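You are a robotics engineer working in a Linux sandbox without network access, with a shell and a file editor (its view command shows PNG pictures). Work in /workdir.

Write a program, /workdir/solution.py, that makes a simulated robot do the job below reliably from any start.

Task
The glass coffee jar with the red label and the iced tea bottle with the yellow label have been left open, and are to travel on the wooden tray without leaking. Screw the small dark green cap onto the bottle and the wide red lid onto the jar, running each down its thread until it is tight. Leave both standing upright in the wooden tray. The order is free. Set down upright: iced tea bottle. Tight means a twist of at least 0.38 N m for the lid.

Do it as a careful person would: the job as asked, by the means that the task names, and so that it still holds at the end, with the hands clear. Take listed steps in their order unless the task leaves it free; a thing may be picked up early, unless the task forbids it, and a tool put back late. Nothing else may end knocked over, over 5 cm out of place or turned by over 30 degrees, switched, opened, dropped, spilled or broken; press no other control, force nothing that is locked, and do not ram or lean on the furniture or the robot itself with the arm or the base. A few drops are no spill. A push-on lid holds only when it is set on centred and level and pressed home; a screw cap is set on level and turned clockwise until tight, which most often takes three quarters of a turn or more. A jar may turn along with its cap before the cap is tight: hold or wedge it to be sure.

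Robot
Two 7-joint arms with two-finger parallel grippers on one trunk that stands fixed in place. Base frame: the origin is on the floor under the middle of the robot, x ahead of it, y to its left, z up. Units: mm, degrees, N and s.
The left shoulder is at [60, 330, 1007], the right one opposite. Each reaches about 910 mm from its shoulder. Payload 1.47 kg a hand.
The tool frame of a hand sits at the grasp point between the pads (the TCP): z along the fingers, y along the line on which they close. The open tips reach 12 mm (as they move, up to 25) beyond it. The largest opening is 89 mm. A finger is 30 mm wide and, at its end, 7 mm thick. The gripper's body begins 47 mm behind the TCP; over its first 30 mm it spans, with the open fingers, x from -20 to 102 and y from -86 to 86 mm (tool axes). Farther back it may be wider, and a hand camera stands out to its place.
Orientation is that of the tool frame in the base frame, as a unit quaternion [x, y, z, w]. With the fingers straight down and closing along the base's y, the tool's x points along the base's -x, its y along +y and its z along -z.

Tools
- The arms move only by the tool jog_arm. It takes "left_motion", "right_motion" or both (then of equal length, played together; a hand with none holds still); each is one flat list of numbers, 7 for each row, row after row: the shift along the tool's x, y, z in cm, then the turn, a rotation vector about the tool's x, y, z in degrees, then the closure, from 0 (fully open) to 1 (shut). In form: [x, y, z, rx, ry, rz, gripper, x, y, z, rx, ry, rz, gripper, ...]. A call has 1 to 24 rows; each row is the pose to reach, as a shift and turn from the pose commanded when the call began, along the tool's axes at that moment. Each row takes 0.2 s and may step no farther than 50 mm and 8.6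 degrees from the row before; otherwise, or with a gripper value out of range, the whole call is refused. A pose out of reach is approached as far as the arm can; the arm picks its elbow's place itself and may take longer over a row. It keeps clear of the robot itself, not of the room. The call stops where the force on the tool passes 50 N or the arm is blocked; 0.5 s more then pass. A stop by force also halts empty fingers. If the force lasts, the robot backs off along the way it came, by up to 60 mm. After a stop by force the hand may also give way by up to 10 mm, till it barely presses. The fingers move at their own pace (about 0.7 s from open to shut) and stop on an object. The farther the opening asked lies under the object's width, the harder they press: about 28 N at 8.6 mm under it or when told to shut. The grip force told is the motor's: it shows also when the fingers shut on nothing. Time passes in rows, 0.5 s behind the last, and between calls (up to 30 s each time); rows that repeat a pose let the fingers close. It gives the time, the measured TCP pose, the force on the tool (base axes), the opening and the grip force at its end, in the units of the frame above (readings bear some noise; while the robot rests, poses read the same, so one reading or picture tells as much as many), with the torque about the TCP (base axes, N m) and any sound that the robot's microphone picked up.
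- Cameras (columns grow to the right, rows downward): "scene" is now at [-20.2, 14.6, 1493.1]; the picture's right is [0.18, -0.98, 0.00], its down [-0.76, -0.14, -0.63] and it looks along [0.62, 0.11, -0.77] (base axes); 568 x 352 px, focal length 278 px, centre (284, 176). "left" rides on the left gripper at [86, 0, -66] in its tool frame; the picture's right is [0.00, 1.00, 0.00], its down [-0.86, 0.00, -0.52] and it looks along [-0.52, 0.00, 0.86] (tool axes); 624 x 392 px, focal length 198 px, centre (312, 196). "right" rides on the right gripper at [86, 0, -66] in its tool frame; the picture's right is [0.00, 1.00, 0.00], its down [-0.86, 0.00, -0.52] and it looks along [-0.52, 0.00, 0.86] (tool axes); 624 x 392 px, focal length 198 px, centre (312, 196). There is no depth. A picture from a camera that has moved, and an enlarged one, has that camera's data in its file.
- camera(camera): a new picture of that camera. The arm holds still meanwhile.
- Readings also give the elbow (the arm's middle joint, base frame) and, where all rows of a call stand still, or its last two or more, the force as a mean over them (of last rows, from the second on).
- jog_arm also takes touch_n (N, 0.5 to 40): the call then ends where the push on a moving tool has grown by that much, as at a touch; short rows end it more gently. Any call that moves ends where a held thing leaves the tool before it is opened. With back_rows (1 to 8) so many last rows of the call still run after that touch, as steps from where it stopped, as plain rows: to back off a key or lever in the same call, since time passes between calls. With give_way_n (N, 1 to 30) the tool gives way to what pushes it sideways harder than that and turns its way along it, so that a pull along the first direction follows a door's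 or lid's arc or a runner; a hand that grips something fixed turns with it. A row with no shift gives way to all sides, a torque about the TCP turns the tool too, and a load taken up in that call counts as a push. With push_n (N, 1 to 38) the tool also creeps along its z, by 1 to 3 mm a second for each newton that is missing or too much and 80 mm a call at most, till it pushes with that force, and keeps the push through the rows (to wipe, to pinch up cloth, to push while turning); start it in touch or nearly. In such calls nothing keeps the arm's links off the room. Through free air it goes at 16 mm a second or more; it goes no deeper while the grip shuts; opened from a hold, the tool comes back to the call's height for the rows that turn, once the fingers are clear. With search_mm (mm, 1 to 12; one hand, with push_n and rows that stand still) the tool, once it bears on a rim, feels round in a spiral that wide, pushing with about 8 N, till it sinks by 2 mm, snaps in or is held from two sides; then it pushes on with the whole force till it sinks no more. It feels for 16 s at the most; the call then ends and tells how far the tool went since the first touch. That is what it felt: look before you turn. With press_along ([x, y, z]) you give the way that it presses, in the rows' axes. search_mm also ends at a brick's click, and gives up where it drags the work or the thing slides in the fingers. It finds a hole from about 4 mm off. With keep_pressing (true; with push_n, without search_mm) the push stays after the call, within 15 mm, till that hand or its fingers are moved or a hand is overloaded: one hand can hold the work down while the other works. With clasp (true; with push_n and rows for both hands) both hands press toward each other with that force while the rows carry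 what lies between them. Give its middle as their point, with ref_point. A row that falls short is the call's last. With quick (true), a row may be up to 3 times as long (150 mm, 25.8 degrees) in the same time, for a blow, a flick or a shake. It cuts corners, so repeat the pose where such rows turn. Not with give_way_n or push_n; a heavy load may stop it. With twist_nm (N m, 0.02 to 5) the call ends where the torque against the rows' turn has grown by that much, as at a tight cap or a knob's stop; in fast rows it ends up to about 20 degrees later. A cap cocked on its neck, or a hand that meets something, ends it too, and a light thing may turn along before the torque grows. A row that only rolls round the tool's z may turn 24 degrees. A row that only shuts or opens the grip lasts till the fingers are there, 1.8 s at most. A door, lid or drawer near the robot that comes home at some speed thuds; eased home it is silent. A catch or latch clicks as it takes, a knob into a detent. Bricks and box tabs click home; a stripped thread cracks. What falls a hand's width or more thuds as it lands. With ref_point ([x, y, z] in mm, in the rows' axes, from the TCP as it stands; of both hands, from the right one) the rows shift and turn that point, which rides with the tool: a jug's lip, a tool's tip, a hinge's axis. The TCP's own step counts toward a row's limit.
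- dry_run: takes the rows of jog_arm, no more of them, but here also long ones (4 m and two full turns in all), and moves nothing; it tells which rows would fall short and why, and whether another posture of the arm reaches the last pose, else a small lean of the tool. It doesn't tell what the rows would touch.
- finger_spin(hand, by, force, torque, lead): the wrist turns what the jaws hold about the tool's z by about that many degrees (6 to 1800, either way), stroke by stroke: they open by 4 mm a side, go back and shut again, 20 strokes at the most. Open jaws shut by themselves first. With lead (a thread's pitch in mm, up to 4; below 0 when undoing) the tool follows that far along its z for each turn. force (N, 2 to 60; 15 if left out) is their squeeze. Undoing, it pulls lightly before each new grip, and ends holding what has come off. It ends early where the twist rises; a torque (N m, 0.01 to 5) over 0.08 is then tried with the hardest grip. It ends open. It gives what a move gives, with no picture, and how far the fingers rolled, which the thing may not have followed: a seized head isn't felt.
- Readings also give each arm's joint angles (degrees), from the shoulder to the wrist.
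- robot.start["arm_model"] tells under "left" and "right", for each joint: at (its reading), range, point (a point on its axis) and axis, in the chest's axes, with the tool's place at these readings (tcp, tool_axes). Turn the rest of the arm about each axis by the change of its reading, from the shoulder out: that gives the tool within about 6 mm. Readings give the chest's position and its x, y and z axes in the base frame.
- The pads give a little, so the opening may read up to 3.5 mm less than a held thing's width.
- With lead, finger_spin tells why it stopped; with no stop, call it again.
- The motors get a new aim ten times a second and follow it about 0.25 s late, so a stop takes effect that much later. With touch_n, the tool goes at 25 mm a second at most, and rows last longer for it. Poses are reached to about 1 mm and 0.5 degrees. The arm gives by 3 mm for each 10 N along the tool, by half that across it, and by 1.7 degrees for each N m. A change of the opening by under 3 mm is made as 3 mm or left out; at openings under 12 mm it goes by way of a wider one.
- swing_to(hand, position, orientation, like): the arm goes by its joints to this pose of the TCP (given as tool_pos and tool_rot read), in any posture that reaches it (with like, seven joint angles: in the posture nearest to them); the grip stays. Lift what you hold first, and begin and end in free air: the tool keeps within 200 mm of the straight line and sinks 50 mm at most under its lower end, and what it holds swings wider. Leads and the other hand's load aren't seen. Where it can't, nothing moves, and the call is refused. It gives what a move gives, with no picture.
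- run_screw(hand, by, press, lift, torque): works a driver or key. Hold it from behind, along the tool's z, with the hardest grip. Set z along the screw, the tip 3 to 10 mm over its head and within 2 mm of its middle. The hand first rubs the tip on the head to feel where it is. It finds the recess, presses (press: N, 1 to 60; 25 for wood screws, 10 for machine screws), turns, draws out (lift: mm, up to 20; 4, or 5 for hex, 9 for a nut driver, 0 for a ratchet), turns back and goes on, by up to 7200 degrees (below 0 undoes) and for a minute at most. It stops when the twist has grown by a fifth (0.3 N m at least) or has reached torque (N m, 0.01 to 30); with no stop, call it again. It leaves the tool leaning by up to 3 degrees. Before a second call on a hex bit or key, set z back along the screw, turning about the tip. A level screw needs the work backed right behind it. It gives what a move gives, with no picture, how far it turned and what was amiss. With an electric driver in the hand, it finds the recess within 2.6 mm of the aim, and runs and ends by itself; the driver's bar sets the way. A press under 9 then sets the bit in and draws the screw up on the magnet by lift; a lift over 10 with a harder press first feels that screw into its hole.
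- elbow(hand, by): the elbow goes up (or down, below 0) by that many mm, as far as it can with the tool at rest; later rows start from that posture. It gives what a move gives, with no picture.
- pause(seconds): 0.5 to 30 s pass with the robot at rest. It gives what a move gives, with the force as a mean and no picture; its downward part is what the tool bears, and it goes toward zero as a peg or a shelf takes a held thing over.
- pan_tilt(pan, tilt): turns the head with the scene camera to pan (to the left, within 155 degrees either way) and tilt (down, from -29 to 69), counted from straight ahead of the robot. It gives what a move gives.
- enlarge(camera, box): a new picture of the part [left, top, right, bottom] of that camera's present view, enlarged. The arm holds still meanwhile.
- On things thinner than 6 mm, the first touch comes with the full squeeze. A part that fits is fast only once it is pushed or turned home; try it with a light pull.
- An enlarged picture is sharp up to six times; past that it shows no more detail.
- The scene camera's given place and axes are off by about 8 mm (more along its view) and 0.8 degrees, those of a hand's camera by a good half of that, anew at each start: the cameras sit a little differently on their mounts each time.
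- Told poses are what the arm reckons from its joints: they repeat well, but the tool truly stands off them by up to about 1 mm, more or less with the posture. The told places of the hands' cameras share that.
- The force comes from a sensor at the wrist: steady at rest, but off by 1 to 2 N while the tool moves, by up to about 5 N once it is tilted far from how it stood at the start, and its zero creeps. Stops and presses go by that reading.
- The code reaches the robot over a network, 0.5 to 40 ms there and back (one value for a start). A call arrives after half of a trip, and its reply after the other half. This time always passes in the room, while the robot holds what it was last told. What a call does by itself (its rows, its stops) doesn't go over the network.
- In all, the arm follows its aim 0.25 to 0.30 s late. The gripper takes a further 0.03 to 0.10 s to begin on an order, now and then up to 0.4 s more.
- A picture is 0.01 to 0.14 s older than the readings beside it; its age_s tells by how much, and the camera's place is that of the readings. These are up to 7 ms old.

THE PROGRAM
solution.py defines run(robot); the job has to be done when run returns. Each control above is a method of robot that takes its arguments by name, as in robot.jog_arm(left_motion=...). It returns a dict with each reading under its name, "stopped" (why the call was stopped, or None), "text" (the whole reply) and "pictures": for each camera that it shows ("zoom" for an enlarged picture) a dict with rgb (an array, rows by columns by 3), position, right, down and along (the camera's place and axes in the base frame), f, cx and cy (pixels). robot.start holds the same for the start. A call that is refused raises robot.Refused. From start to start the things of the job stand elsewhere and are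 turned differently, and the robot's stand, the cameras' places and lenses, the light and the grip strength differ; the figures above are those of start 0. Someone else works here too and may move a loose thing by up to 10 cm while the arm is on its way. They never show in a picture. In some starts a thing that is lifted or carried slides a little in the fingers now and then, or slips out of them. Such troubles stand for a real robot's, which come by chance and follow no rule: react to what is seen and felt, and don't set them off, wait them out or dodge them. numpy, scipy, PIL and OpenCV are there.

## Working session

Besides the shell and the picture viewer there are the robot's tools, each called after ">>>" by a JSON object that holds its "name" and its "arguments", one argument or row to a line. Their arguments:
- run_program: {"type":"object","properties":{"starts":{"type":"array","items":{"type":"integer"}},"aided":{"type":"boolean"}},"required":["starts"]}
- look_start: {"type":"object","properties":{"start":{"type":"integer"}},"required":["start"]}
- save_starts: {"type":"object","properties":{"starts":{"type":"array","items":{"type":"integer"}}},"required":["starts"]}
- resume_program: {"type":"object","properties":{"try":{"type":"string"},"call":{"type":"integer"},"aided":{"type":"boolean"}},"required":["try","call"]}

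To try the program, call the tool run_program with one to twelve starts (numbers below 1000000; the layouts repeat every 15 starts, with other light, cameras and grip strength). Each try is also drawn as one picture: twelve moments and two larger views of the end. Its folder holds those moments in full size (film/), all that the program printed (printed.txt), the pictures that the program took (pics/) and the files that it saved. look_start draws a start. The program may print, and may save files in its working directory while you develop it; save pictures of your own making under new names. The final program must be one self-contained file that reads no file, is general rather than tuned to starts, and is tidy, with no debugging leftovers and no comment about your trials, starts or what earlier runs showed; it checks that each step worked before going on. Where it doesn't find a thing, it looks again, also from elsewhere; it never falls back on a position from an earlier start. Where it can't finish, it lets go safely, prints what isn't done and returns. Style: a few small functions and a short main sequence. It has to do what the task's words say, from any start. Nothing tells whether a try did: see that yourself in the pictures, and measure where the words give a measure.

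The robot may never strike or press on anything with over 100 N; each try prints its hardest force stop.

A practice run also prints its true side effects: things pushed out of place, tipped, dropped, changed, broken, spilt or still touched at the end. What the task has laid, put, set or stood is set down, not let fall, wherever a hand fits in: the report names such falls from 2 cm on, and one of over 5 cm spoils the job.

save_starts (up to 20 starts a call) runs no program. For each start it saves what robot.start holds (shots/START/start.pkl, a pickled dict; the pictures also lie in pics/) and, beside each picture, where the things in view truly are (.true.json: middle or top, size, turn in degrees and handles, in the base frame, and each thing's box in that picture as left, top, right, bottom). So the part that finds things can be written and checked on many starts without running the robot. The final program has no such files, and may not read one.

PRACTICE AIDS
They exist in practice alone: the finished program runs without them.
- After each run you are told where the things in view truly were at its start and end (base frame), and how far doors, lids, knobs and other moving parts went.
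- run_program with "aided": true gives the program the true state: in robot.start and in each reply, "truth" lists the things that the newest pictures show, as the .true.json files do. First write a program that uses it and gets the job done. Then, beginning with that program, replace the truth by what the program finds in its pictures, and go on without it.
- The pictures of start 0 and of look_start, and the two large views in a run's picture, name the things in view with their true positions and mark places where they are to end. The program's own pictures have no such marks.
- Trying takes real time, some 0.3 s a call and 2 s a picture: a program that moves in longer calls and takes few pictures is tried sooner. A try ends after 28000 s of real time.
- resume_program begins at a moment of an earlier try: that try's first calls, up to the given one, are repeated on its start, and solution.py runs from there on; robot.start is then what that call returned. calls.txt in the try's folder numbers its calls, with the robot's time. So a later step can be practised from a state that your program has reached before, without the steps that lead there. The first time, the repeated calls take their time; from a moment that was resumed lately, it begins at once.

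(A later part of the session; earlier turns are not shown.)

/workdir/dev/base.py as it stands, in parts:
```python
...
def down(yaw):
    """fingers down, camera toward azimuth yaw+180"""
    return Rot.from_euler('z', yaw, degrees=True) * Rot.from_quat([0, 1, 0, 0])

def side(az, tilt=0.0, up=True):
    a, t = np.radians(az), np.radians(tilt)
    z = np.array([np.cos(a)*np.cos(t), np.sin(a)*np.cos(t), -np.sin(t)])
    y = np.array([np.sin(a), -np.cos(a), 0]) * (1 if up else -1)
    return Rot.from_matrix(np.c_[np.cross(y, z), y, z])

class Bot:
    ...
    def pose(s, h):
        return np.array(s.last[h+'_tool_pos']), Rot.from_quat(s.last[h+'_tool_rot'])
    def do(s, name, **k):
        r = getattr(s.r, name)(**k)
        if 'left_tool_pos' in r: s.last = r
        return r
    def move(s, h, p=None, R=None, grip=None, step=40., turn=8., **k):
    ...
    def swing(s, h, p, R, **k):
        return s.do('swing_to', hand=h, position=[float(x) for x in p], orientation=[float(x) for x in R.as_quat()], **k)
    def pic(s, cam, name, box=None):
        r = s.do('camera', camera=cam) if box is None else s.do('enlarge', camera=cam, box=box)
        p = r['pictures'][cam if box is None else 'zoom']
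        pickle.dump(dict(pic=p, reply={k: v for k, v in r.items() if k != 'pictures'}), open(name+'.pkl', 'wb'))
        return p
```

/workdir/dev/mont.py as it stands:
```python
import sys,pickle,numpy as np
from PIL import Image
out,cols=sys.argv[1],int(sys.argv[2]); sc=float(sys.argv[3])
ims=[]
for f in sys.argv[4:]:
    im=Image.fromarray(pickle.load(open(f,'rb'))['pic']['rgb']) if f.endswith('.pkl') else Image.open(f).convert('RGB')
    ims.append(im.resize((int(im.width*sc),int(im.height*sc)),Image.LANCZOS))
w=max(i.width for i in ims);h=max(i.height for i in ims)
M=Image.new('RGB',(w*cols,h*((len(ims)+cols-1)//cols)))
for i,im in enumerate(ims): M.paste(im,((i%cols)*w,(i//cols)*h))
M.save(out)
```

>>> {"name": "run_program", "arguments": {
  "starts": [1],
  "aided": true
}}

```text
start 1: the program ran to its end; ended at 28 s after 18 calls; force stops 0; side effects: none; picture: runs/005_start1/film.png
truly, at the start (base frame, mm): iced tea bottle middle [520.0, -113.0, 1001.0], turned -158.0 degrees; coffee jar middle [502.0, 78.0, 981.0], turned -115.0 degrees; tray top [827.0, -73.0, 909.0], turned 6.0 degrees; lid middle [440.0, -220.0, 907.0], turned -90.0 degrees
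truly, at the end (base frame, mm): iced tea bottle middle [520.0, -113.0, 1001.0], turned -158.0 degrees; coffee jar middle [502.0, 78.0, 981.0], turned -115.0 degrees; tray top [827.0, -73.0, 909.0], turned 6.0 degrees; lid middle [440.0, -220.0, 907.0], turned -90.0 degrees; lid middle [539.0, 220.0, 913.0], turned -90.0 degrees; sponge middle [650.0, 360.0, 916.0]; spray bottle trigger middle [931.0, 395.0, 1125.0], turned to -0.0 degrees (shut 0.0, open 20.0); spray bottle middle [919.0, 360.0, 1035.0], turned -110.0 degrees; wooden tray middle [827.0, -73.0, 931.0], turned 6.0 degrees
truly, parts that move: spray bottle trigger turns from 0 (shut) to 20 (open) degrees: -0 at the start, -0 to -0 on the way, -0 at the end
9.7 None [479.7, 100.5, 1249.9] [39.1, -35.6, -10.3, 134.3, -134.2, 14.6, 129.1] [-34.0, 418.1, 1275.2] [-4.4, -0.8, 0.3] []
11.4 None [330.5, 18.5, 1199.8] [34.4, -50.1, 24.8, 150.5, -90.2, 33.9, 113.1] [-113.0, 422.1, 1232.2] [-4.1, -0.9, 0.2] []
13.2 None [329.3, 20.6, 975.4] [24.9, -22.5, 54.2, 163.3, -107.6, 61.9, 158.5] [-34.0, 327.1, 1289.0] [-4.2, -0.9, 0.3] []
14.4 None [400.5, 40.4, 975.0] [40.2, -18.9, 5.0, 167.0, -168.2, 58.3, 175.5] [21.9, 355.7, 1301.0] [-4.3, -0.4, 0.0] []
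16.4 None [400.5, 39.6, 1200.4] [52.9, -42.4, -12.2, 144.4, -147.1, 16.3, 139.9] [-28.2, 464.0, 1258.0] [-4.1, -0.2, -0.2] []
18.2 None [559.9, 201.2, 1199.2] [34.5, -28.0, -14.4, 136.6, -133.5, 30.2, 130.6] [-9.0, 392.9, 1290.2] [-4.0, -1.5, 0.2] []
24.4 None [480.2, -99.8, 1250.1] [37.8, -35.3, -9.2, 134.0, -133.6, 14.1, 129.1] [-35.1, -413.9, 1275.9] [0.9, -0.1, 0.1] []
26.1 None [449.6, -150.6, 1199.1] [90.3, -68.1, -59.0, 126.9, -176.5, -16.2, 124.0] [106.1, -592.0, 1140.8] [1.3, 0.0, 0.0] []
27.5 None [450.4, -79.8, 1150.8] [117.8, -71.8, -78.3, 110.3, -165.1, -34.6, 97.3] [233.9, -549.0, 1109.0] [1.7, -0.1, 0.1] []
```

```bash
cd /workdir; cat > dev/ortho.py <<'E'
import pickle,numpy as np,cv2
def proj(p,X):
    d=np.asarray(X,float)-p['position']; z=d@p['along']
    return np.stack([p['cx']+p['f']*(d@p['right'])/z,p['cy']+p['f']*(d@p['down'])/z],-1)
def plane(p,o,u,v,ur,vr,s=4,grid=10):
    U,V=np.meshgrid(np.arange(ur[0],ur[1],1/s),np.arange(vr[1],vr[0],-1/s))
    q=(proj(p,np.array(o)+U[...,None]*u+V[...,None]*v)-0.5).astype(np.float32)
    im=cv2.remap(p['rgb'],q[...,0],q[...,1],cv2.INTER_CUBIC)
    im=(255*(im/255.)**0.7).astype(np.uint8)
    if grid:
        ov=im.copy()
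        for a in range(int(np.ceil(ur[0]/grid))*grid,ur[1],grid):
            x=int((a-ur[0])*s); cv2.line(ov,(x,0),(x,im.shape[0]),(0,255,255),1)
            if a%(2*grid)==0: cv2.putText(im,str(a),(x,12),0,0.4,(255,0,0),1)
        for a in range(int(np.ceil(vr[0]/grid))*grid,vr[1],grid):
            y=int((vr[1]-a)*s); cv2.line(ov,(0,y),(im.shape[1],y),(0,255,255),1)
            if a%(2*grid)==0: cv2.putText(im,str(a),(0,y),0,0.4,(255,0,0),1)
        im=cv2.addWeighted(im,0.8,ov,0.2,0)
    return im
def facing(p,c,**k):
    d=np.array(c)-p['position'][:2]; d/=np.linalg.norm(d)
    return plane(p,[*c,900],np.array([d[1],-d[0],0]),np.array([0,0,1.]),**k)
def L(f): return pickle.load(open(f,'rb'))['pic']
E
cd runs/005_start1; python3 - <<'E'
import sys; sys.path.insert(0,'/workdir/dev')
from ortho import *
a=facing(L('l1.pkl'),(502,78),ur=(-55,55),vr=(-25,215))
b=facing(L('l1z.pkl'),(520,-113),ur=(-55,55),vr=(-25,215))
c=facing(L('l2.pkl'),(520,-113),ur=(-55,55),vr=(-25,215))
cv2.imwrite('/workdir/v.png',np.hstack([a,b,c])[...,::-1])
E
python3 ../../dev/mont.py /workdir/v2.png 2 1 l1.pkl l2z.pkl r1.pkl r2.pkl
```

```text
(no output)
```

View /workdir/v.png

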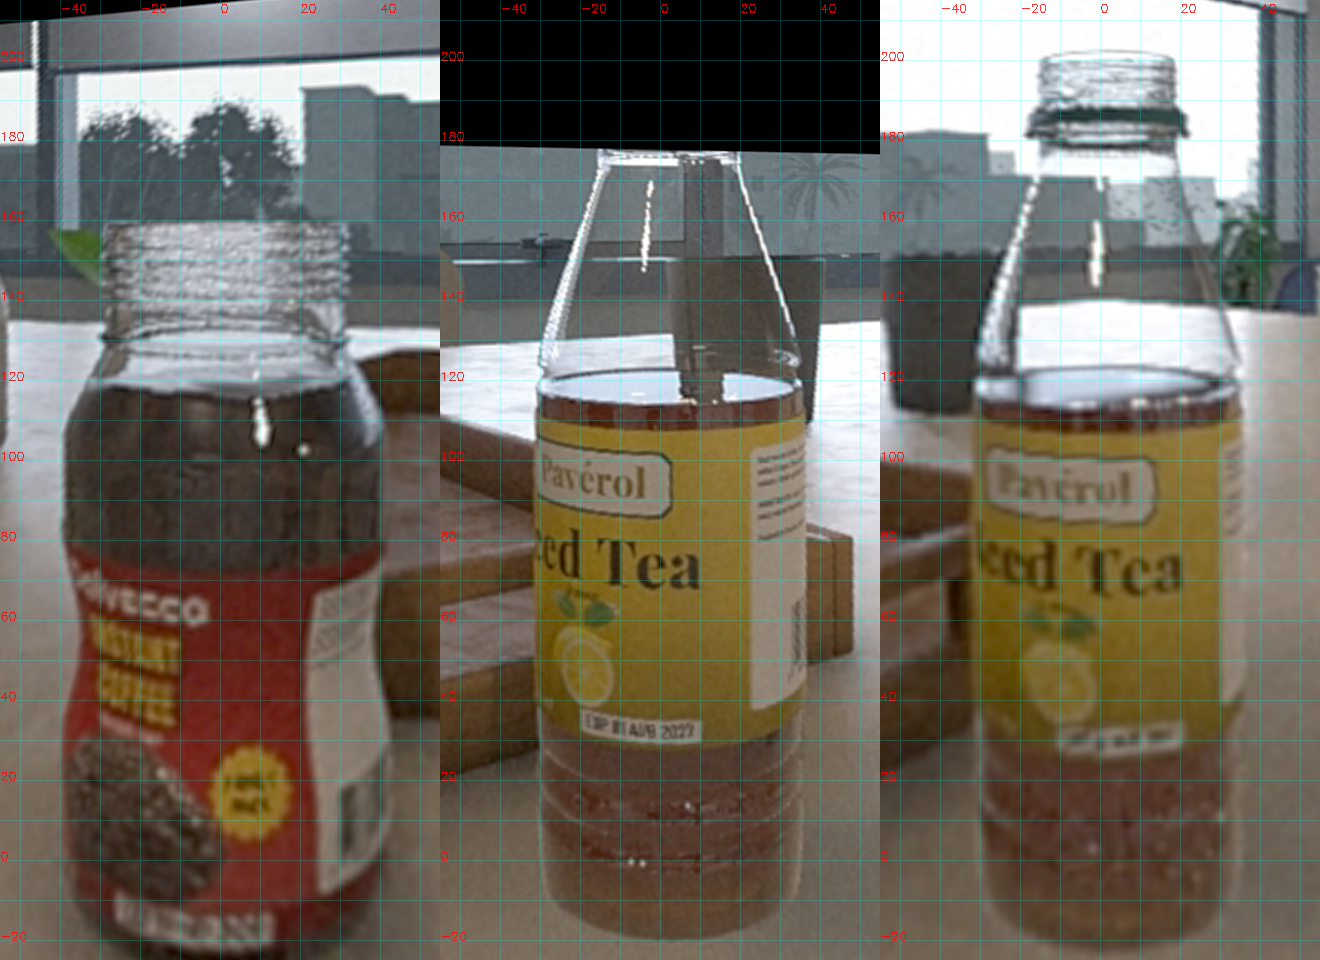

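View /workdir/v2.png

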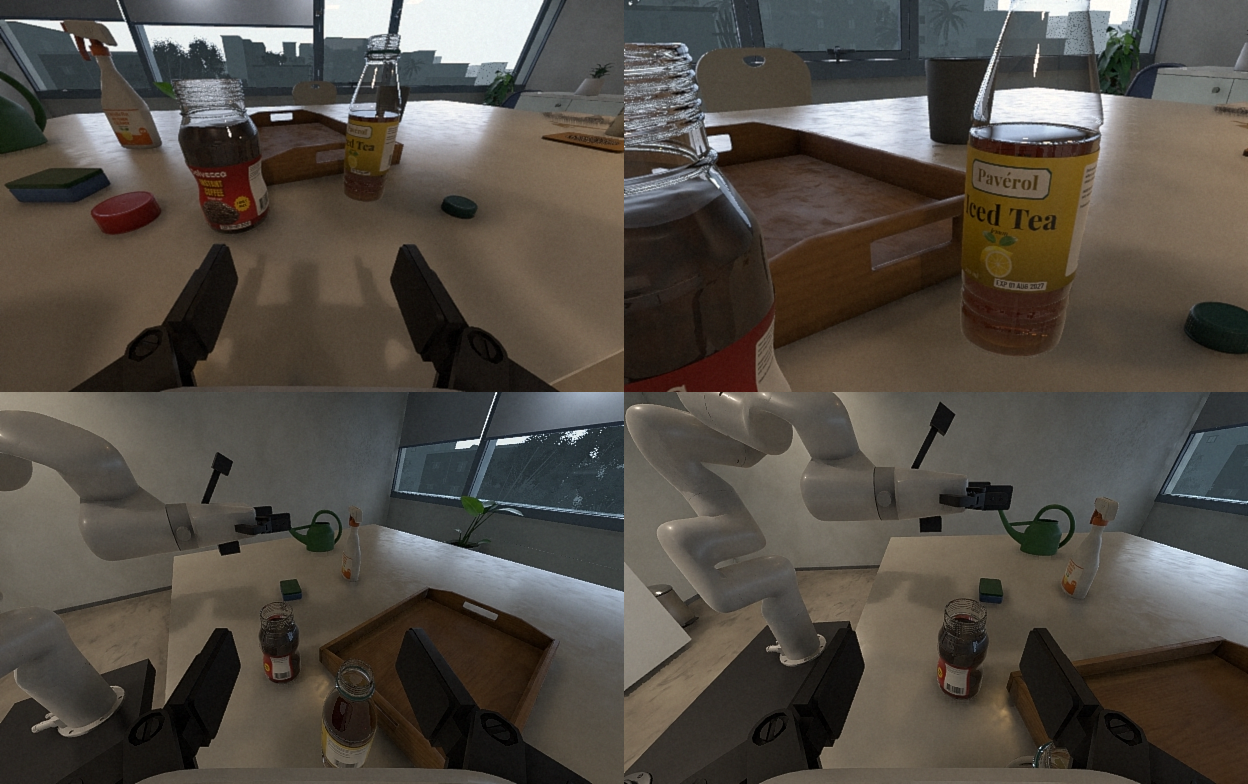

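```bash
cd /workdir/runs/005_start1; python3 - <<'E'
import sys; sys.path.insert(0,'/workdir/dev')
from ortho import *
a=plane(L('r2z.pkl'),(560,201,1199),np.array([1.,0,0]),np.array([0,0,1.]),(-320,40),(-80,120),s=3.5)
cv2.imwrite('/workdir/v.png',a[...,::-1])
E
```

```text
(no output)
```

View /workdir/v.png

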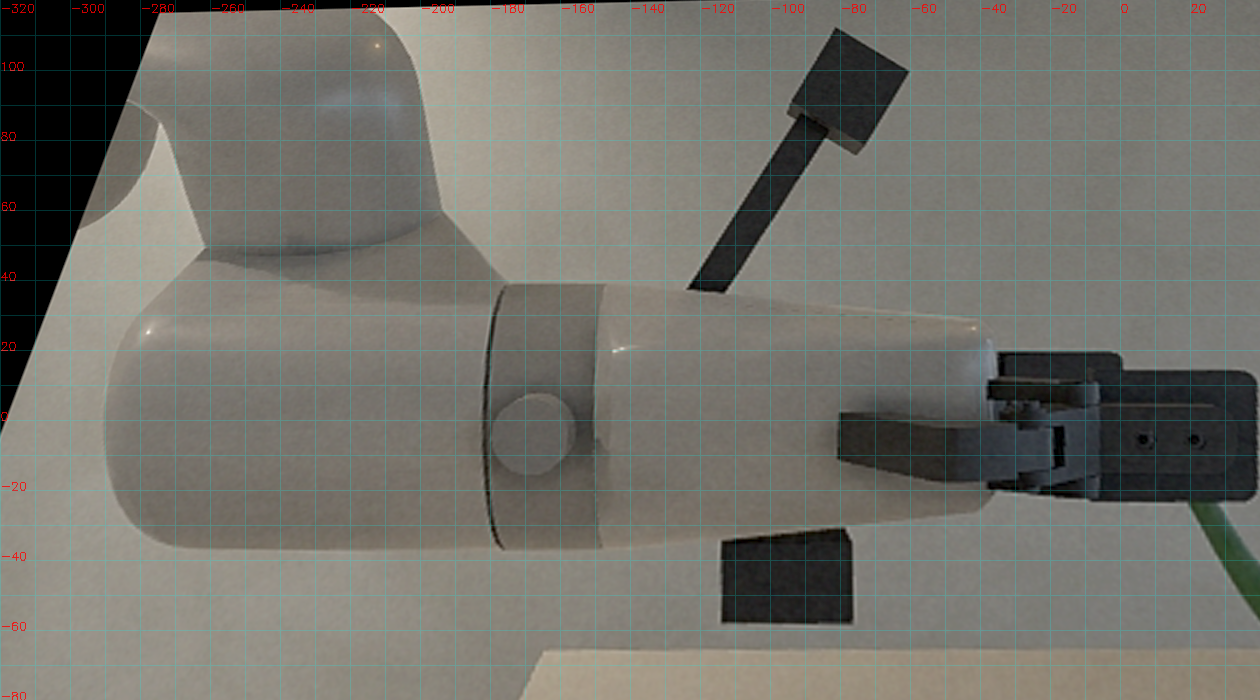

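```bash
cd /workdir; cat >> dev/base.py <<'E'

def show(r, h, tag=''):
    print(tag, r['time'], r['stopped'], r[h+'_tool_pos'], 'q', np.round(r[h+'_joint angles']).astype(int).tolist(), 'F', r[h+'_contact_force'], 'T', r[h+'_wrist_torque'], 'gap', r[h+'_finger_gap'], r[h+'_finger_force'], [l for l in r['text'].split('\n') if l.split(':')[0] not in r and 'allow' not in l])
def truth(r, name, big=None):
    for t in r['truth']:
        if t['name'] == name and (big is None or (t['size'][0] > 52) == big): return t
def ext(g): return 12 + np.sqrt(55**2 - (35.5 - (89 - g)/2)**2) - 42
E
cat > dev/e2.py <<'E'
def run(robot):
    b = Bot(robot)
    b.move('right', [330, -330, 1250], down(0))
    b.move('left', [330, 330, 1250], down(0))
    b.do('pan_tilt', pan=0, tilt=50)
    b.pic('scene', 's0')
    cap = np.array(truth(b.last, 'lid', False)['centre']); bot = np.array(truth(b.last, 'iced tea bottle')['centre'])
    R = down(-30)
    show(b.move('right', [*cap[:2], 1150], R, grip=0.2), 'right')
    show(b.move('right', [*cap[:2], 960], R), 'right')
    show(b.move('right', [*cap[:2], 926], R), 'right')
    show(b.move('right', grip=1), 'right', 'shut')
    show(b.move('right', [*cap[:2], 1000], R), 'right')
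    b.pic('right', 'held')
    show(b.move('right', [*cap[:2], 1200], R), 'right')
    show(b.swing('left', [480, 100, 1250], side(-20), like=[36, -24, 4, 127, -121, 23, 125]), 'left')
    S = side(-15); a = S.apply([0, 0, 1]); g = np.array([*bot[:2], 1000])
    show(b.move('left', g - 110*a + [0, 0, 200], S), 'left')
    show(b.move('left', g - 110*a, S), 'left')
    b.pic('left', 'pre')
    show(b.move('left', g, S, step=20), 'left')
    b.pic('left', 'at')
    show(b.move('left', grip=1), 'left', 'shut')
    b.pic('left', 'shut'); print(b.last['truth'])
    R = down(-15-40)
    show(b.move('right', [*bot[:2], 1200], R), 'right')
    show(b.move('right', [*bot[:2], 1145], R), 'right')
    b.pic('left', 'above'); b.pic('right', 'above_r'); print(b.last['truth'])
    show(b.move('right', [*bot[:2], 1105], R, step=3, touch_n=4), 'right', 'touch')
    b.pic('left', 'on'); print(b.last['truth'])
E
cat dev/base.py dev/e2.py > solution.py
```

```text
(no output)
```

>>> {"name": "run_program", "arguments": {
  "starts": [1],
  "aided": true
}}

```text
start 1: the program ran to its end; ended at 34 s after 25 calls; force stops 0; side effects: iced tea is still touched; iced tea/cap is still touched; picture: runs/006_start1/film.png
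truly, at the start (base frame, mm): iced tea bottle middle [520.0, -113.0, 1001.0], turned -158.0 degrees; coffee jar middle [502.0, 78.0, 981.0], turned -115.0 degrees; tray top [827.0, -73.0, 909.0], turned 6.0 degrees; lid middle [440.0, -220.0, 907.0], turned -90.0 degrees
truly, at the end (base frame, mm): iced tea bottle middle [520.0, -113.0, 1002.0], turned -157.0 degrees; coffee jar middle [502.0, 78.0, 981.0], turned -115.0 degrees; tray top [827.0, -73.0, 909.0], turned 6.0 degrees; lid middle [520.0, -113.0, 1102.0], turned -115.0 degrees; wooden tray middle [827.0, -73.0, 931.0], turned 6.0 degrees
310.0, 62.0], 'yaw': 6.0, 'tilt': 0, 'foot_top_z': [900.0, 962.0], 'handles': [[604.0, -96.0, 956.0], [1050.0, -51.0, 956.0]]}, {'name': 'lid', 'centre': [539.0, 220.0, 913.0], 'size': [66.0, 65.0, 26.0], 'yaw': -90.0, 'tilt': 0, 'foot_top_z': [900.0, 926.0]}]
 29.8 None [519.8, -113.6, 1200.3] q [55, 18, -43, 59, 13, 107, -108] F [-0.2, 0.0, -0.2] T [0.0, -0.03, 0.01] gap 40.2 27.8 []
 30.8 None [519.6, -112.9, 1145.2] q [65, 11, -46, 77, 9, 94, -105] F [0.0, 0.2, 0.1] T [-0.01, 0.01, 0.0] gap 40.2 27.0 []
[{'name': 'iced tea bottle', 'centre': [520.0, -113.0, 1002.0], 'size': [66.0, 66.0, 203.0], 'yaw': -157.0, 'tilt': 0, 'foot_top_z': [900.0, 1103.0]}, {'name': 'coffee jar', 'centre': [502.0, 78.0, 981.0], 'size': [80.0, 80.0, 163.0], 'yaw': -115.0, 'tilt': 0, 'foot_top_z': [900.0, 1063.0]}, {'name': 'tray', 'top': [827.0, -73.0, 909.0], 'size': [428.0, 278.0], 'yaw': 6.0}, {'name': 'lid', 'centre': [520.0, -113.0, 1126.0], 'size': [41.0, 41.0, 15.0], 'yaw': -115.0, 'tilt': 0, 'foot_top_z': [1119.0, 1134.0]}, {'name': 'wooden tray', 'centre': [827.0, -73.0, 931.0], 'size': [460.0, 310.0, 62.0], 'yaw': 6.0, 'tilt': 0, 'foot_top_z': [900.0, 962.0], 'handles':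 [[604.0, -96.0, 956.0], [1050.0, -51.0, 956.0]]}, {'name': 'lid', 'centre': [539.0, 220.0, 913.0], 'size': [66.0, 65.0, 26.0], 'yaw': -90.0, 'tilt': 0, 'foot_top_z': [900.0, 926.0]}]
touch 33.6 stopped in row 11 (right hand): the force on the tool changed by as much as was asked; the commanded pose now lies on the row's line, as far along as the tool got [519.7, -112.7, 1120.9] q [65, 10, -46, 83, 7, 90, -104] F [0.2, -0.2, 0.0] T [0.03, -0.04, 0.01] gap 40.2 27.7 []
[{'name': 'iced tea bottle', 'centre': [520.0, -113.0, 1002.0], 'size': [66.0, 66.0, 203.0], 'yaw': -157.0, 'tilt': 0, 'foot_top_z': [900.0, 1103.0]}, {'name': 'coffee jar', 'centre': [502.0, 78.0, 981.0], 'size': [80.0, 80.0, 163.0], 'yaw': -115.0, 'tilt': 0, 'foot_top_z': [900.0, 1063.0]}, {'name': 'tray', 'top': [827.0, -73.0, 909.0], 'size': [428.0, 278.0], 'yaw': 6.0}, {'name': 'lid', 'centre': [520.0, -113.0, 1102.0], 'size': [41.0, 41.0, 15.0], 'yaw': -115.0, 'tilt': 0, 'foot_top_z': [1094.0, 1110.0]}, {'name': 'wooden tray', 'centre': [827.0, -73.0, 931.0], 'size': [460.0, 310.0, 62.0], 'yaw': 6.0, 'tilt': 0, 'foot_top_z': [900.0, 962.0], 'handles': [[604.0, -96.0, 956.0], [1050.0, -51.0, 956.0]]}, {'name': 'lid', 'centre': [539.0, 220.0, 913.0], 'size': [66.0, 65.0, 26.0], 'yaw': -90.0, 'tilt': 0, 'foot_top_z': [900.0, 926.0]}]
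```

```bash
cd /workdir/runs/006_start1; grep -v "^\[{" printed.txt; python3 ../../dev/mont.py /workdir/v.png 2 1 held.pkl pre.pkl at.pkl above.pkl above_r.pkl on.pkl
```

```text
 6.1 None [440.6, -220.3, 1150.1] q [65, -19, -39, 101, -12, 94, -123] F [-0.1, 0.2, 0.1] T [0.0, 0.0, 0.0] gap 70.7 0.2 []
 7.7 None [439.5, -220.0, 959.9] q [64, -19, -44, 132, -15, 63, -122] F [-0.4, 0.0, 0.0] T [0.0, -0.06, 0.01] gap 70.7 0.2 []
 8.6 None [439.6, -219.8, 926.0] q [64, -16, -46, 136, -14, 57, -123] F [-0.1, 0.0, 0.3] T [0.0, -0.02, 0.01] gap 70.7 0.1 []
shut 10.3 None [439.7, -219.7, 926.2] q [64, -16, -46, 136, -14, 57, -123] F [0.0, 0.1, 0.4] T [-0.01, -0.01, 0.0] gap 40.2 27.7 []
 11.2 None [440.3, -219.6, 1000.4] q [63, -21, -41, 127, -14, 70, -122] F [0.0, 0.0, 0.0] T [0.01, 0.0, 0.0] gap 40.2 28.0 []
 12.9 None [440.2, -220.1, 1199.4] q [65, -14, -39, 89, -9, 102, -125] F [0.2, 0.1, -0.1] T [-0.01, 0.03, 0.0] gap 40.2 28.0 []
 19.4 None [479.6, 99.7, 1250.0] q [38, -35, -9, 134, -134, 15, 129] F [-4.3, -0.8, 0.4] T [0.02, 0.05, 0.34] gap 88.9 0.0 []
 21.1 None [413.8, -84.5, 1201.1] q [41, -17, 21, 129, -106, 48, 122] F [-4.3, -0.9, 0.3] T [0.01, 0.04, 0.29] gap 88.9 0.0 []
 23.7 None [413.6, -84.7, 1000.8] q [42, 4, 26, 140, -122, 70, 149] F [-4.2, -0.8, -0.1] T [0.0, -0.02, 0.28] gap 88.9 0.1 []
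 26.3 None [519.5, -113.1, 999.0] q [36, 17, 21, 124, -133, 64, 147] F [-4.4, -1.1, 0.4] T [0.02, 0.06, 0.32] gap 88.9 0.0 []
shut 28.1 None [519.2, -113.3, 999.2] q [36, 17, 21, 124, -133, 64, 147] F [-4.0, -0.8, 1.1] T [0.01, 0.11, 0.32] gap 62.6 27.8 []
 29.8 None [519.8, -113.6, 1200.3] q [55, 18, -43, 59, 13, 107, -108] F [-0.2, 0.0, -0.2] T [0.0, -0.03, 0.01] gap 40.2 27.8 []
 30.8 None [519.6, -112.9, 1145.2] q [65, 11, -46, 77, 9, 94, -105] F [0.0, 0.2, 0.1] T [-0.01, 0.01, 0.0] gap 40.2 27.0 []
touch 33.6 stopped in row 11 (right hand): the force on the tool changed by as much as was asked; the commanded pose now lies on the row's line, as far along as the tool got [519.7, -112.7, 1120.9] q [65, 10, -46, 83, 7, 90, -104] F [0.2, -0.2, 0.0] T [0.03, -0.04, 0.01] gap 40.2 27.7 []
```

View /workdir/v.png

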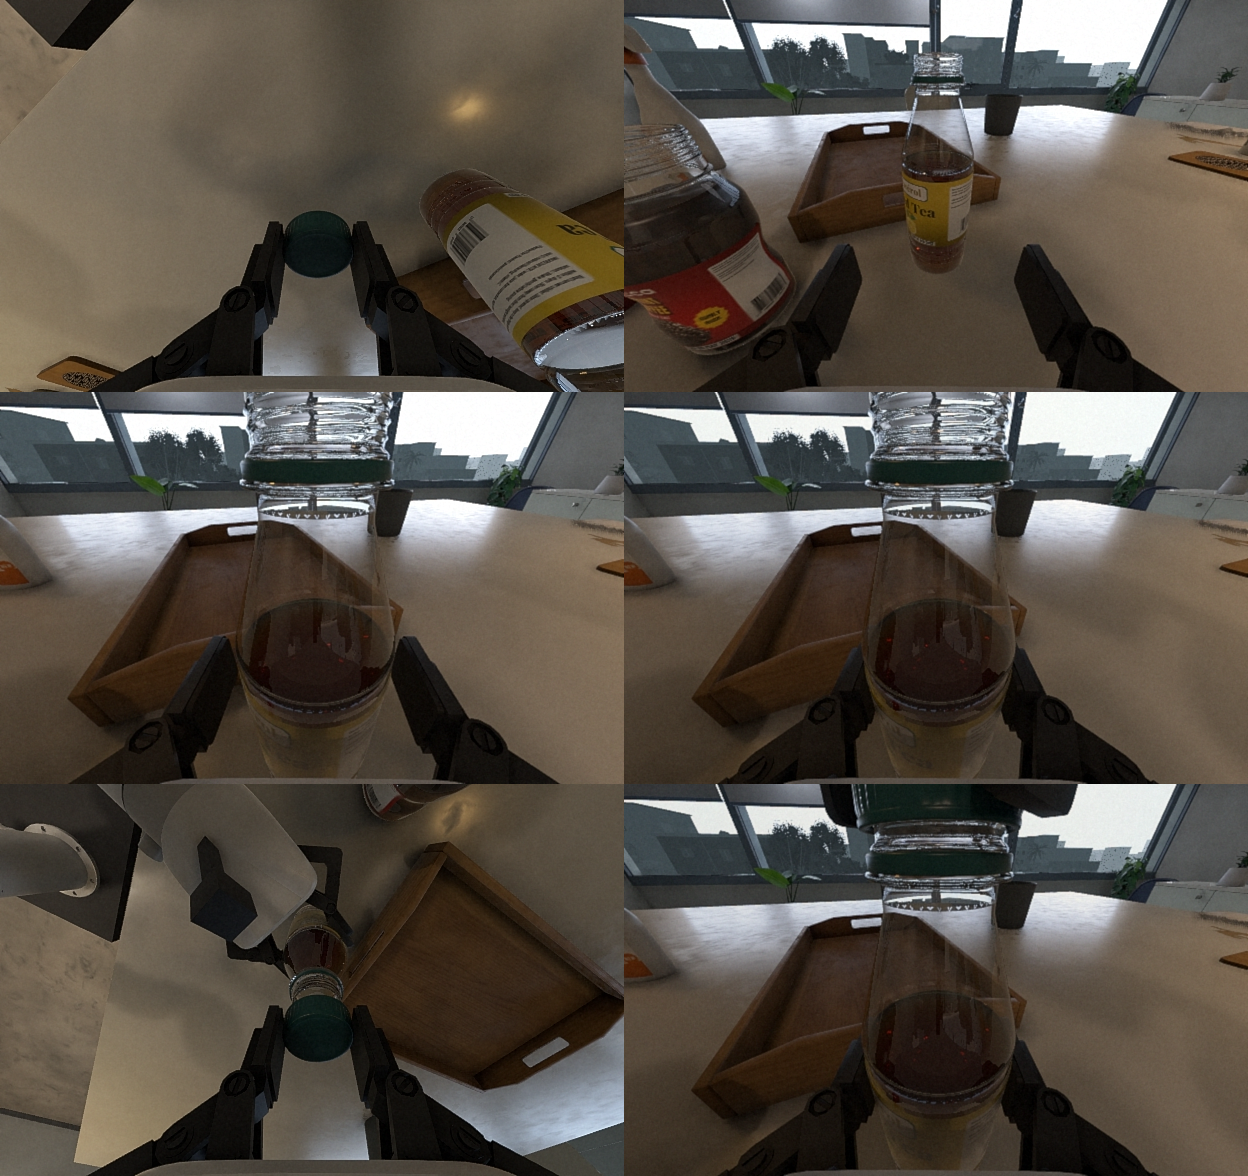

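```bash
cd /workdir; cat > dev/e3.py <<'E'
def run(robot):
    b = Bot(robot); b.grip = {'left': 1., 'right': 1.}
    h = 'right'
    def rows(angles, g=1.): return [x for a in angles for x in (0, 0, 0, 0, 0, float(a), g)]
    def rep(tag, r):
        show(r, h, tag); print('      L', r['left_contact_force'], r['left_wrist_torque'], r['left_tool_pos'])
    def tr():
        b.do('camera', camera='left'); print('     ', [(t['name'][:4], t['centre'], t['yaw'], t['tilt']) for t in b.last['truth'] if t['name'] in ('lid', 'iced tea bottle')])
    rep('push', b.do('jog_arm', right_motion=rows([0, 0, 0, 0]), push_n=5))
    for k in range(10):
        for j in range(2):
            r = b.do('jog_arm', right_motion=rows(np.arange(1, 6)*8), push_n=5, twist_nm=0.3)
            rep(f'turn{k}.{j}', r)
            if r['stopped']: break
        tr()
        if r['stopped']: break
        b.do('jog_arm', right_motion=rows([0], 1-52/89))
        b.do('jog_arm', right_motion=rows([-20, -40, -60, -80], 1-52/89))
        rep('shut', b.do('jog_arm', right_motion=rows([0], 1)))
    b.pic('left', 'end')
    for k in range(8):
        r = b.do('jog_arm', right_motion=rows([1, 2, 2, 2]))
        rep('more', r)
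    tr()
E
cat dev/base.py dev/e3.py > solution.py
```

```text
(no output)
```

>>> {"name": "resume_program", "arguments": {
  "try": "006_start1",
  "call": 25,
  "aided": true
}}

```text
start 1: the program ran to its end; ended at 68 s after 31 calls; force stops 0; side effects: iced tea is still touched; iced tea/cap is still touched; picture: runs/007_start1/film.png
truly, at the start (base frame, mm): iced tea bottle middle [520.0, -113.0, 1001.0], turned -158.0 degrees; coffee jar middle [502.0, 78.0, 981.0], turned -115.0 degrees; tray top [827.0, -73.0, 909.0], turned 6.0 degrees; lid middle [440.0, -220.0, 907.0], turned -90.0 degrees
truly, at the end (base frame, mm): iced tea bottle middle [520.0, -113.0, 1002.0], turned -159.0 degrees; coffee jar middle [502.0, 78.0, 981.0], turned -115.0 degrees; tray top [827.0, -73.0, 909.0], turned 6.0 degrees; lid middle [520.0, -113.0, 1099.0], turned -27.0 degrees; wooden tray middle [827.0, -73.0, 931.0], turned 6.0 degrees
-113.2, 999.2]
      [('iced', [520.0, -113.0, 1002.0], -157.0, 0), ('lid', [520.0, -113.0, 1099.0], 5.0, 0), ('lid', [539.0, 220.0, 913.0], -90.0, 0)]
shut 55.6 None [519.7, -112.9, 1108.4] q [49, 8, -27, 85, 3, 88, -102] F [0.1, -0.1, -0.1] T [0.02, 0.01, -0.01] gap 40.2 27.7 []
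      L [-4.6, -0.7, 0.1] [0.0, -0.04, 0.31] [519.3, -113.2, 999.2]
turn3.0 57.0 stopped in row 4 (right hand): the torque grew by the amount asked; the commanded pose is now the measured one [519.9, -112.6, 1108.1] q [50, 8, -27, 86, 3, 88, -79] F [0.3, 0.6, 0.5] T [0.02, 0.0, -0.32] gap 40.2 27.4 []
      L [-4.5, -1.7, 0.0] [0.01, 0.01, 0.68] [519.4, -113.0, 999.2]
      [('iced', [520.0, -113.0, 1002.0], -157.0, 0), ('lid', [520.0, -113.0, 1099.0], -18.0, 0), ('lid', [539.0, 220.0, 913.0], -90.0, 0)]
more 58.5 None [519.9, -112.7, 1108.1] q [50, 8, -27, 86, 3, 88, -78] F [-0.2, -0.7, 0.3] T [0.01, 0.08, 0.11] gap 40.2 28.3 []
      L [-4.0, -1.0, 0.2] [0.0, 0.02, 0.19] [519.3, -113.2, 999.2]
more 59.8 None [519.8, -112.7, 1108.1] q [50, 8, -27, 86, 3, 88, -76] F [0.3, -0.6, 0.1] T [0.06, 0.02, 0.32] gap 40.2 28.2 []
      L [-4.3, -0.8, 0.1] [-0.01, 0.0, 0.01] [519.2, -113.2, 999.2]
more 61.2 None [519.8, -112.8, 1108.1] q [50, 8, -27, 86, 3, 88, -74] F [0.3, -0.4, 0.0] T [0.04, 0.04, 0.34] gap 40.2 27.8 []
      L [-4.3, -1.0, 0.2] [0.01, 0.02, -0.02] [519.2, -113.2, 999.2]
more 62.6 None [519.8, -112.9, 1108.0] q [50, 8, -27, 86, 3, 88, -72] F [0.3, -0.2, 0.0] T [0.03, 0.05, 0.32] gap 40.2 27.7 []
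      L [-4.3, -1.2, 0.2] [-0.01, 0.03, 0.02] [519.2, -113.2, 999.2]
more 63.9 None [519.8, -112.9, 1108.0] q [50, 8, -27, 86, 4, 88, -70] F [0.4, -0.3, 0.0] T [0.02, 0.06, 0.34] gap 40.2 28.0 []
      L [-4.4, -1.1, 0.2] [0.0, 0.0, -0.01] [519.2, -113.2, 999.2]
more 65.3 None [519.7, -112.8, 1108.0] q [50, 8, -27, 86, 4, 88, -69] F [0.2, -0.8, 0.0] T [0.02, 0.09, 0.61] gap 40.2 28.0 []
      L [-4.6, -0.6, 0.8] [-0.04, 0.02, -0.27] [519.0, -113.2, 999.2]
more 66.7 None [519.9, -112.5, 1108.0] q [50, 8, -27, 85, 4, 88, -67] F [-0.6, -0.6, -0.2] T [0.03, -0.05, 0.78] gap 40.2 27.9 []
      L [-4.3, -0.3, 0.9] [-0.03, 0.05, -0.45] [519.1, -113.1, 999.2]
more 68.0 None [519.8, -112.3, 1108.1] q [50, 8, -27, 86, 4, 88, -65] F [-0.1, 0.2, 0.0] T [0.03, -0.02, 0.77] gap 40.2 27.9 []
      L [-4.5, -0.5, 1.0] [0.0, 0.03, -0.46] [519.0, -113.2, 999.2]
      [('iced', [520.0, -113.0, 1002.0], -159.0, 0), ('lid', [520.0, -113.0, 1099.0], -27.0, 0), ('lid', [539.0, 220.0, 913.0], -90.0, 0)]
```

```bash
cd /workdir/runs/007_start1; grep -v "^      L" printed.txt | head -22 | cut -c1-260; python3 ../../dev/mont.py /workdir/v.png 1 1 end.pkl
```

```text
push 33.4 None [519.9, -113.0, 1121.1] q [66, 10, -47, 83, 7, 90, -105] F [-1.2, -0.3, 4.7] T [0.0, 0.03, 0.01] gap 40.2 27.5 []
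turn0.0 35.0 None [520.8, -112.9, 1120.4] q [68, 11, -48, 82, 8, 90, -66] F [-0.1, -0.5, 3.2] T [-0.06, -0.13, 0.04] gap 40.2 28.0 []
turn0.1 36.7 None [520.5, -113.0, 1119.9] q [69, 11, -51, 83, 8, 90, -26] F [-0.5, -0.1, 5.1] T [-0.15, -0.13, 0.01] gap 40.2 27.8 []
      [('iced', [520.0, -113.0, 1002.0], -157.0, 0), ('lid', [520.0, -113.0, 1101.0], 165.0, 0), ('lid', [539.0, 220.0, 913.0], -90.0, 0)]
shut 41.2 None [520.1, -113.2, 1116.5] q [60, 9, -39, 83, 6, 90, -104] F [0.1, 0.1, -0.1] T [0.01, 0.02, -0.01] gap 40.2 27.6 []
turn1.0 42.8 None [520.1, -113.2, 1115.9] q [61, 10, -41, 83, 6, 90, -64] F [0.0, -0.2, 3.9] T [-0.08, 0.04, 0.04] gap 40.2 28.0 []
turn1.1 44.4 None [520.1, -113.3, 1115.5] q [62, 10, -42, 83, 7, 90, -25] F [0.4, -0.3, 4.9] T [0.05, 0.21, 0.02] gap 40.2 27.4 []
      [('iced', [520.0, -113.0, 1002.0], -157.0, 0), ('lid', [520.0, -113.0, 1100.0], 85.0, 0), ('lid', [539.0, 220.0, 913.0], -90.0, 0)]
shut 48.7 None [519.8, -113.0, 1112.7] q [54, 8, -32, 84, 4, 89, -103] F [-0.1, -0.2, -0.1] T [0.02, -0.04, 0.0] gap 40.2 28.1 []
turn2.0 50.3 None [520.1, -112.9, 1112.2] q [55, 8, -34, 84, 5, 89, -63] F [-0.5, 0.3, 4.4] T [-0.02, 0.07, 0.02] gap 40.2 28.2 []
turn2.1 51.8 None [520.6, -113.0, 1111.7] q [56, 9, -35, 84, 5, 89, -23] F [-0.4, -0.3, 4.9] T [0.21, 0.11, 0.03] gap 40.2 28.3 []
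      [('iced', [520.0, -113.0, 1002.0], -157.0, 0), ('lid', [520.0, -113.0, 1099.0], 5.0, 0), ('lid', [539.0, 220.0, 913.0], -90.0, 0)]
shut 55.6 None [519.7, -112.9, 1108.4] q [49, 8, -27, 85, 3, 88, -102] F [0.1, -0.1, -0.1] T [0.02, 0.01, -0.01] gap 40.2 27.7 []
turn3.0 57.0 stopped in row 4 (right hand): the torque grew by the amount asked; the commanded pose is now the measured one [519.9, -112.6, 1108.1] q [50, 8, -27, 86, 3, 88, -79] F [0.3, 0.6, 0.5] T [0.02, 0.0, -0.32] gap 40.2 27.4 []
      [('iced', [520.0, -113.0, 1002.0], -157.0, 0), ('lid', [520.0, -113.0, 1099.0], -18.0, 0), ('lid', [539.0, 220.0, 913.0], -90.0, 0)]
more 58.5 None [519.9, -112.7, 1108.1] q [50, 8, -27, 86, 3, 88, -78] F [-0.2, -0.7, 0.3] T [0.01, 0.08, 0.11] gap 40.2 28.3 []
more 59.8 None [519.8, -112.7, 1108.1] q [50, 8, -27, 86, 3, 88, -76] F [0.3, -0.6, 0.1] T [0.06, 0.02, 0.32] gap 40.2 28.2 []
more 61.2 None [519.8, -112.8, 1108.1] q [50, 8, -27, 86, 3, 88, -74] F [0.3, -0.4, 0.0] T [0.04, 0.04, 0.34] gap 40.2 27.8 []
more 62.6 None [519.8, -112.9, 1108.0] q [50, 8, -27, 86, 3, 88, -72] F [0.3, -0.2, 0.0] T [0.03, 0.05, 0.32] gap 40.2 27.7 []
more 63.9 None [519.8, -112.9, 1108.0] q [50, 8, -27, 86, 4, 88, -70] F [0.4, -0.3, 0.0] T [0.02, 0.06, 0.34] gap 40.2 28.0 []
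more 65.3 None [519.7, -112.8, 1108.0] q [50, 8, -27, 86, 4, 88, -69] F [0.2, -0.8, 0.0] T [0.02, 0.09, 0.61] gap 40.2 28.0 []
more 66.7 None [519.9, -112.5, 1108.0] q [50, 8, -27, 85, 4, 88, -67] F [-0.6, -0.6, -0.2] T [0.03, -0.05, 0.78] gap 40.2 27.9 []
```

View /workdir/v.png

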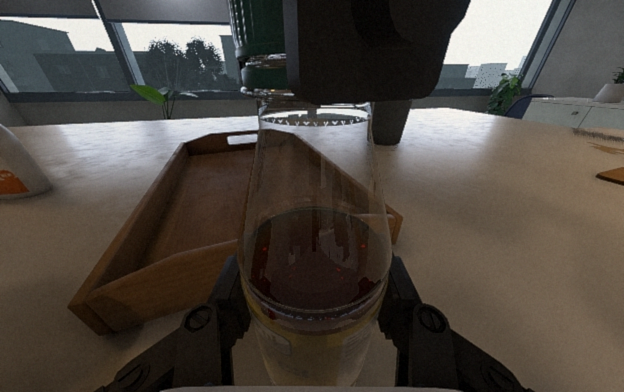

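```bash
cd /workdir; cat > dev/e3.py <<'E'
def run(robot):
    b = Bot(robot); b.grip = {'left': 1., 'right': 1.}
    h = 'right'
    def rows(angles, g=1., lead=0.): return [x for a in angles for x in (0, 0, float(a)*lead/3600, 0, 0, float(a), g)]
    def rep(tag, r):
        print(tag, r['stopped'], r['right_tool_pos'], round(r['right_joint angles'][6], 1), 'F', r['right_contact_force'], 'T', r['right_wrist_torque'], 'L', r['left_wrist_torque'][2], [l for l in r['text'].split('\n') if l.split(':')[0] not in r and 'allow' not in l and 'stopped' not in l])
    def tr():
        b.do('camera', camera='left'); print('     ', [(t['name'][:4], t['centre'], t['yaw'], t['tilt']) for t in b.last['truth'] if t['name'] in ('lid', 'iced tea bottle')][:2])
    for k in range(3):
        r = b.do('jog_arm', right_motion=rows(np.arange(1, 11)*8), push_n=5, twist_nm=0.3)
        rep(f'turn{k}', r)
        p, R = b.pose(h)
        r = b.do('jog_arm', right_motion=rows([0], 1-52/89)); rep('open', r)
        b.move(h, p, R*Rot.from_euler('z', -80, degrees=True), grip=1-52/89)
        rep('shut', b.do('jog_arm', right_motion=rows([0], 1)))
    tr()
    for k in range(18):
        r = b.do('jog_arm', right_motion=rows([1, 2, 2, 2], lead=4))
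        rep('more', r)
        if r['right_wrist_torque'][2] > 0.7: break
    tr()
    for k in range(10):
        r = b.do('jog_arm', right_motion=rows([-1, -2, -2, -2], lead=4))
        rep('back', r)
    tr()
E
cat dev/base.py dev/e3.py > solution.py
```

```text
(no output)
```

>>> {"name": "resume_program", "arguments": {
  "try": "006_start1",
  "call": 25,
  "aided": true
}}

```text
start 1: the program ran to its end; ended at 95 s after 43 calls; force stops 0; side effects: iced tea is still touched; iced tea/cap is still touched; picture: runs/008_start1/film.png
truly, at the start (base frame, mm): iced tea bottle middle [520.0, -113.0, 1001.0], turned -158.0 degrees; coffee jar middle [502.0, 78.0, 981.0], turned -115.0 degrees; tray top [827.0, -73.0, 909.0], turned 6.0 degrees; lid middle [440.0, -220.0, 907.0], turned -90.0 degrees
truly, at the end (base frame, mm): iced tea bottle middle [520.0, -113.0, 1002.0], turned -157.0 degrees; coffee jar middle [502.0, 78.0, 981.0], turned -115.0 degrees; tray top [827.0, -73.0, 909.0], turned 6.0 degrees; lid middle [520.0, -113.0, 1099.0], turned -9.0 degrees; wooden tray middle [827.0, -73.0, 931.0], turned 6.0 degrees
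, 0.02, 0.08] L 0.22 []
more None [519.9, -113.3, 1109.4] -94.2 F [0.0, -0.1, -0.1] T [0.01, 0.01, 0.09] L 0.21 []
more None [519.9, -113.3, 1109.4] -92.4 F [0.6, 0.0, -0.1] T [0.04, 0.03, 0.13] L 0.16 []
more None [520.0, -113.4, 1109.3] -90.4 F [0.2, -0.4, 0.1] T [0.05, 0.05, 0.13] L 0.16 []
more None [520.0, -113.4, 1109.3] -88.6 F [0.2, -0.2, 0.0] T [0.03, 0.02, 0.16] L 0.14 []
more None [520.0, -113.4, 1109.3] -86.5 F [0.2, -0.2, 0.0] T [0.03, 0.03, 0.19] L 0.12 []
more None [520.0, -113.4, 1109.3] -84.5 F [0.1, -0.3, 0.1] T [0.02, -0.01, 0.2] L 0.08 []
more None [520.1, -113.3, 1109.3] -82.5 F [-0.1, -0.8, 0.0] T [0.04, -0.02, 0.23] L 0.07 []
more None [520.1, -113.3, 1109.2] -80.7 F [0.0, -0.6, 0.0] T [0.01, -0.01, 0.27] L 0.05 []
more None [520.1, -113.4, 1109.2] -79.0 F [-0.1, -0.5, -0.1] T [0.01, -0.03, 0.28] L 0.01 []
more None [520.0, -113.4, 1109.1] -77.0 F [0.2, -0.4, -0.1] T [0.0, 0.0, 0.34] L -0.03 []
more None [520.0, -113.4, 1109.1] -75.0 F [0.3, -0.5, -0.1] T [0.02, -0.01, 0.33] L -0.03 []
more None [520.0, -113.4, 1109.1] -72.8 F [-0.1, -1.2, 0.0] T [-0.01, 0.01, 0.37] L -0.06 []
more None [519.9, -113.4, 1109.0] -70.8 F [0.6, -0.7, -0.1] T [-0.01, 0.11, 0.37] L -0.03 []
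more None [519.9, -113.3, 1109.0] -69.1 F [0.3, -1.4, 0.2] T [-0.03, -0.03, 0.5] L -0.19 []
more None [519.7, -113.2, 1109.0] -67.7 F [-0.1, -0.8, 0.1] T [0.03, 0.02, 0.77] L -0.41 []
      [('iced', [520.0, -113.0, 1002.0], -158.0, 0), ('lid', [520.0, -113.0, 1099.0], -27.0, 0)]
back None [520.2, -113.4, 1109.1] -68.5 F [-0.4, -0.4, 0.1] T [-0.04, -0.05, 0.32] L 0.01 []
back None [520.2, -113.3, 1109.0] -69.6 F [-0.3, 0.2, 0.0] T [0.0, -0.03, -0.17] L 0.51 []
back None [520.3, -113.2, 1109.1] -71.4 F [0.3, 0.3, 0.1] T [0.05, -0.1, -0.35] L 0.72 []
back None [520.6, -113.0, 1109.2] -73.5 F [0.1, 0.2, 0.1] T [0.03, -0.19, -0.36] L 0.72 []
back None [520.3, -113.1, 1109.2] -75.3 F [0.6, 0.4, 0.1] T [0.03, -0.3, -0.35] L 0.73 []
back None [520.2, -113.1, 1109.2] -77.2 F [1.0, 0.0, -0.1] T [0.06, -0.29, -0.35] L 0.74 []
back None [520.2, -113.1, 1109.2] -79.4 F [1.7, 0.3, 0.2] T [-0.01, -0.31, -0.3] L 0.64 []
back None [520.3, -112.8, 1109.2] -81.6 F [1.2, 0.5, 0.1] T [0.17, -0.35, -0.27] L 0.63 []
back None [520.2, -113.0, 1109.2] -83.4 F [1.2, -0.3, 0.2] T [0.04, -0.28, -0.26] L 0.62 []
back None [520.2, -112.6, 1109.3] -85.2 F [1.6, -0.9, 0.2] T [0.09, -0.29, -0.22] L 0.58 []
      [('iced', [520.0, -113.0, 1002.0], -157.0, 0), ('lid', [520.0, -113.0, 1099.0], -9.0, 0)]
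```

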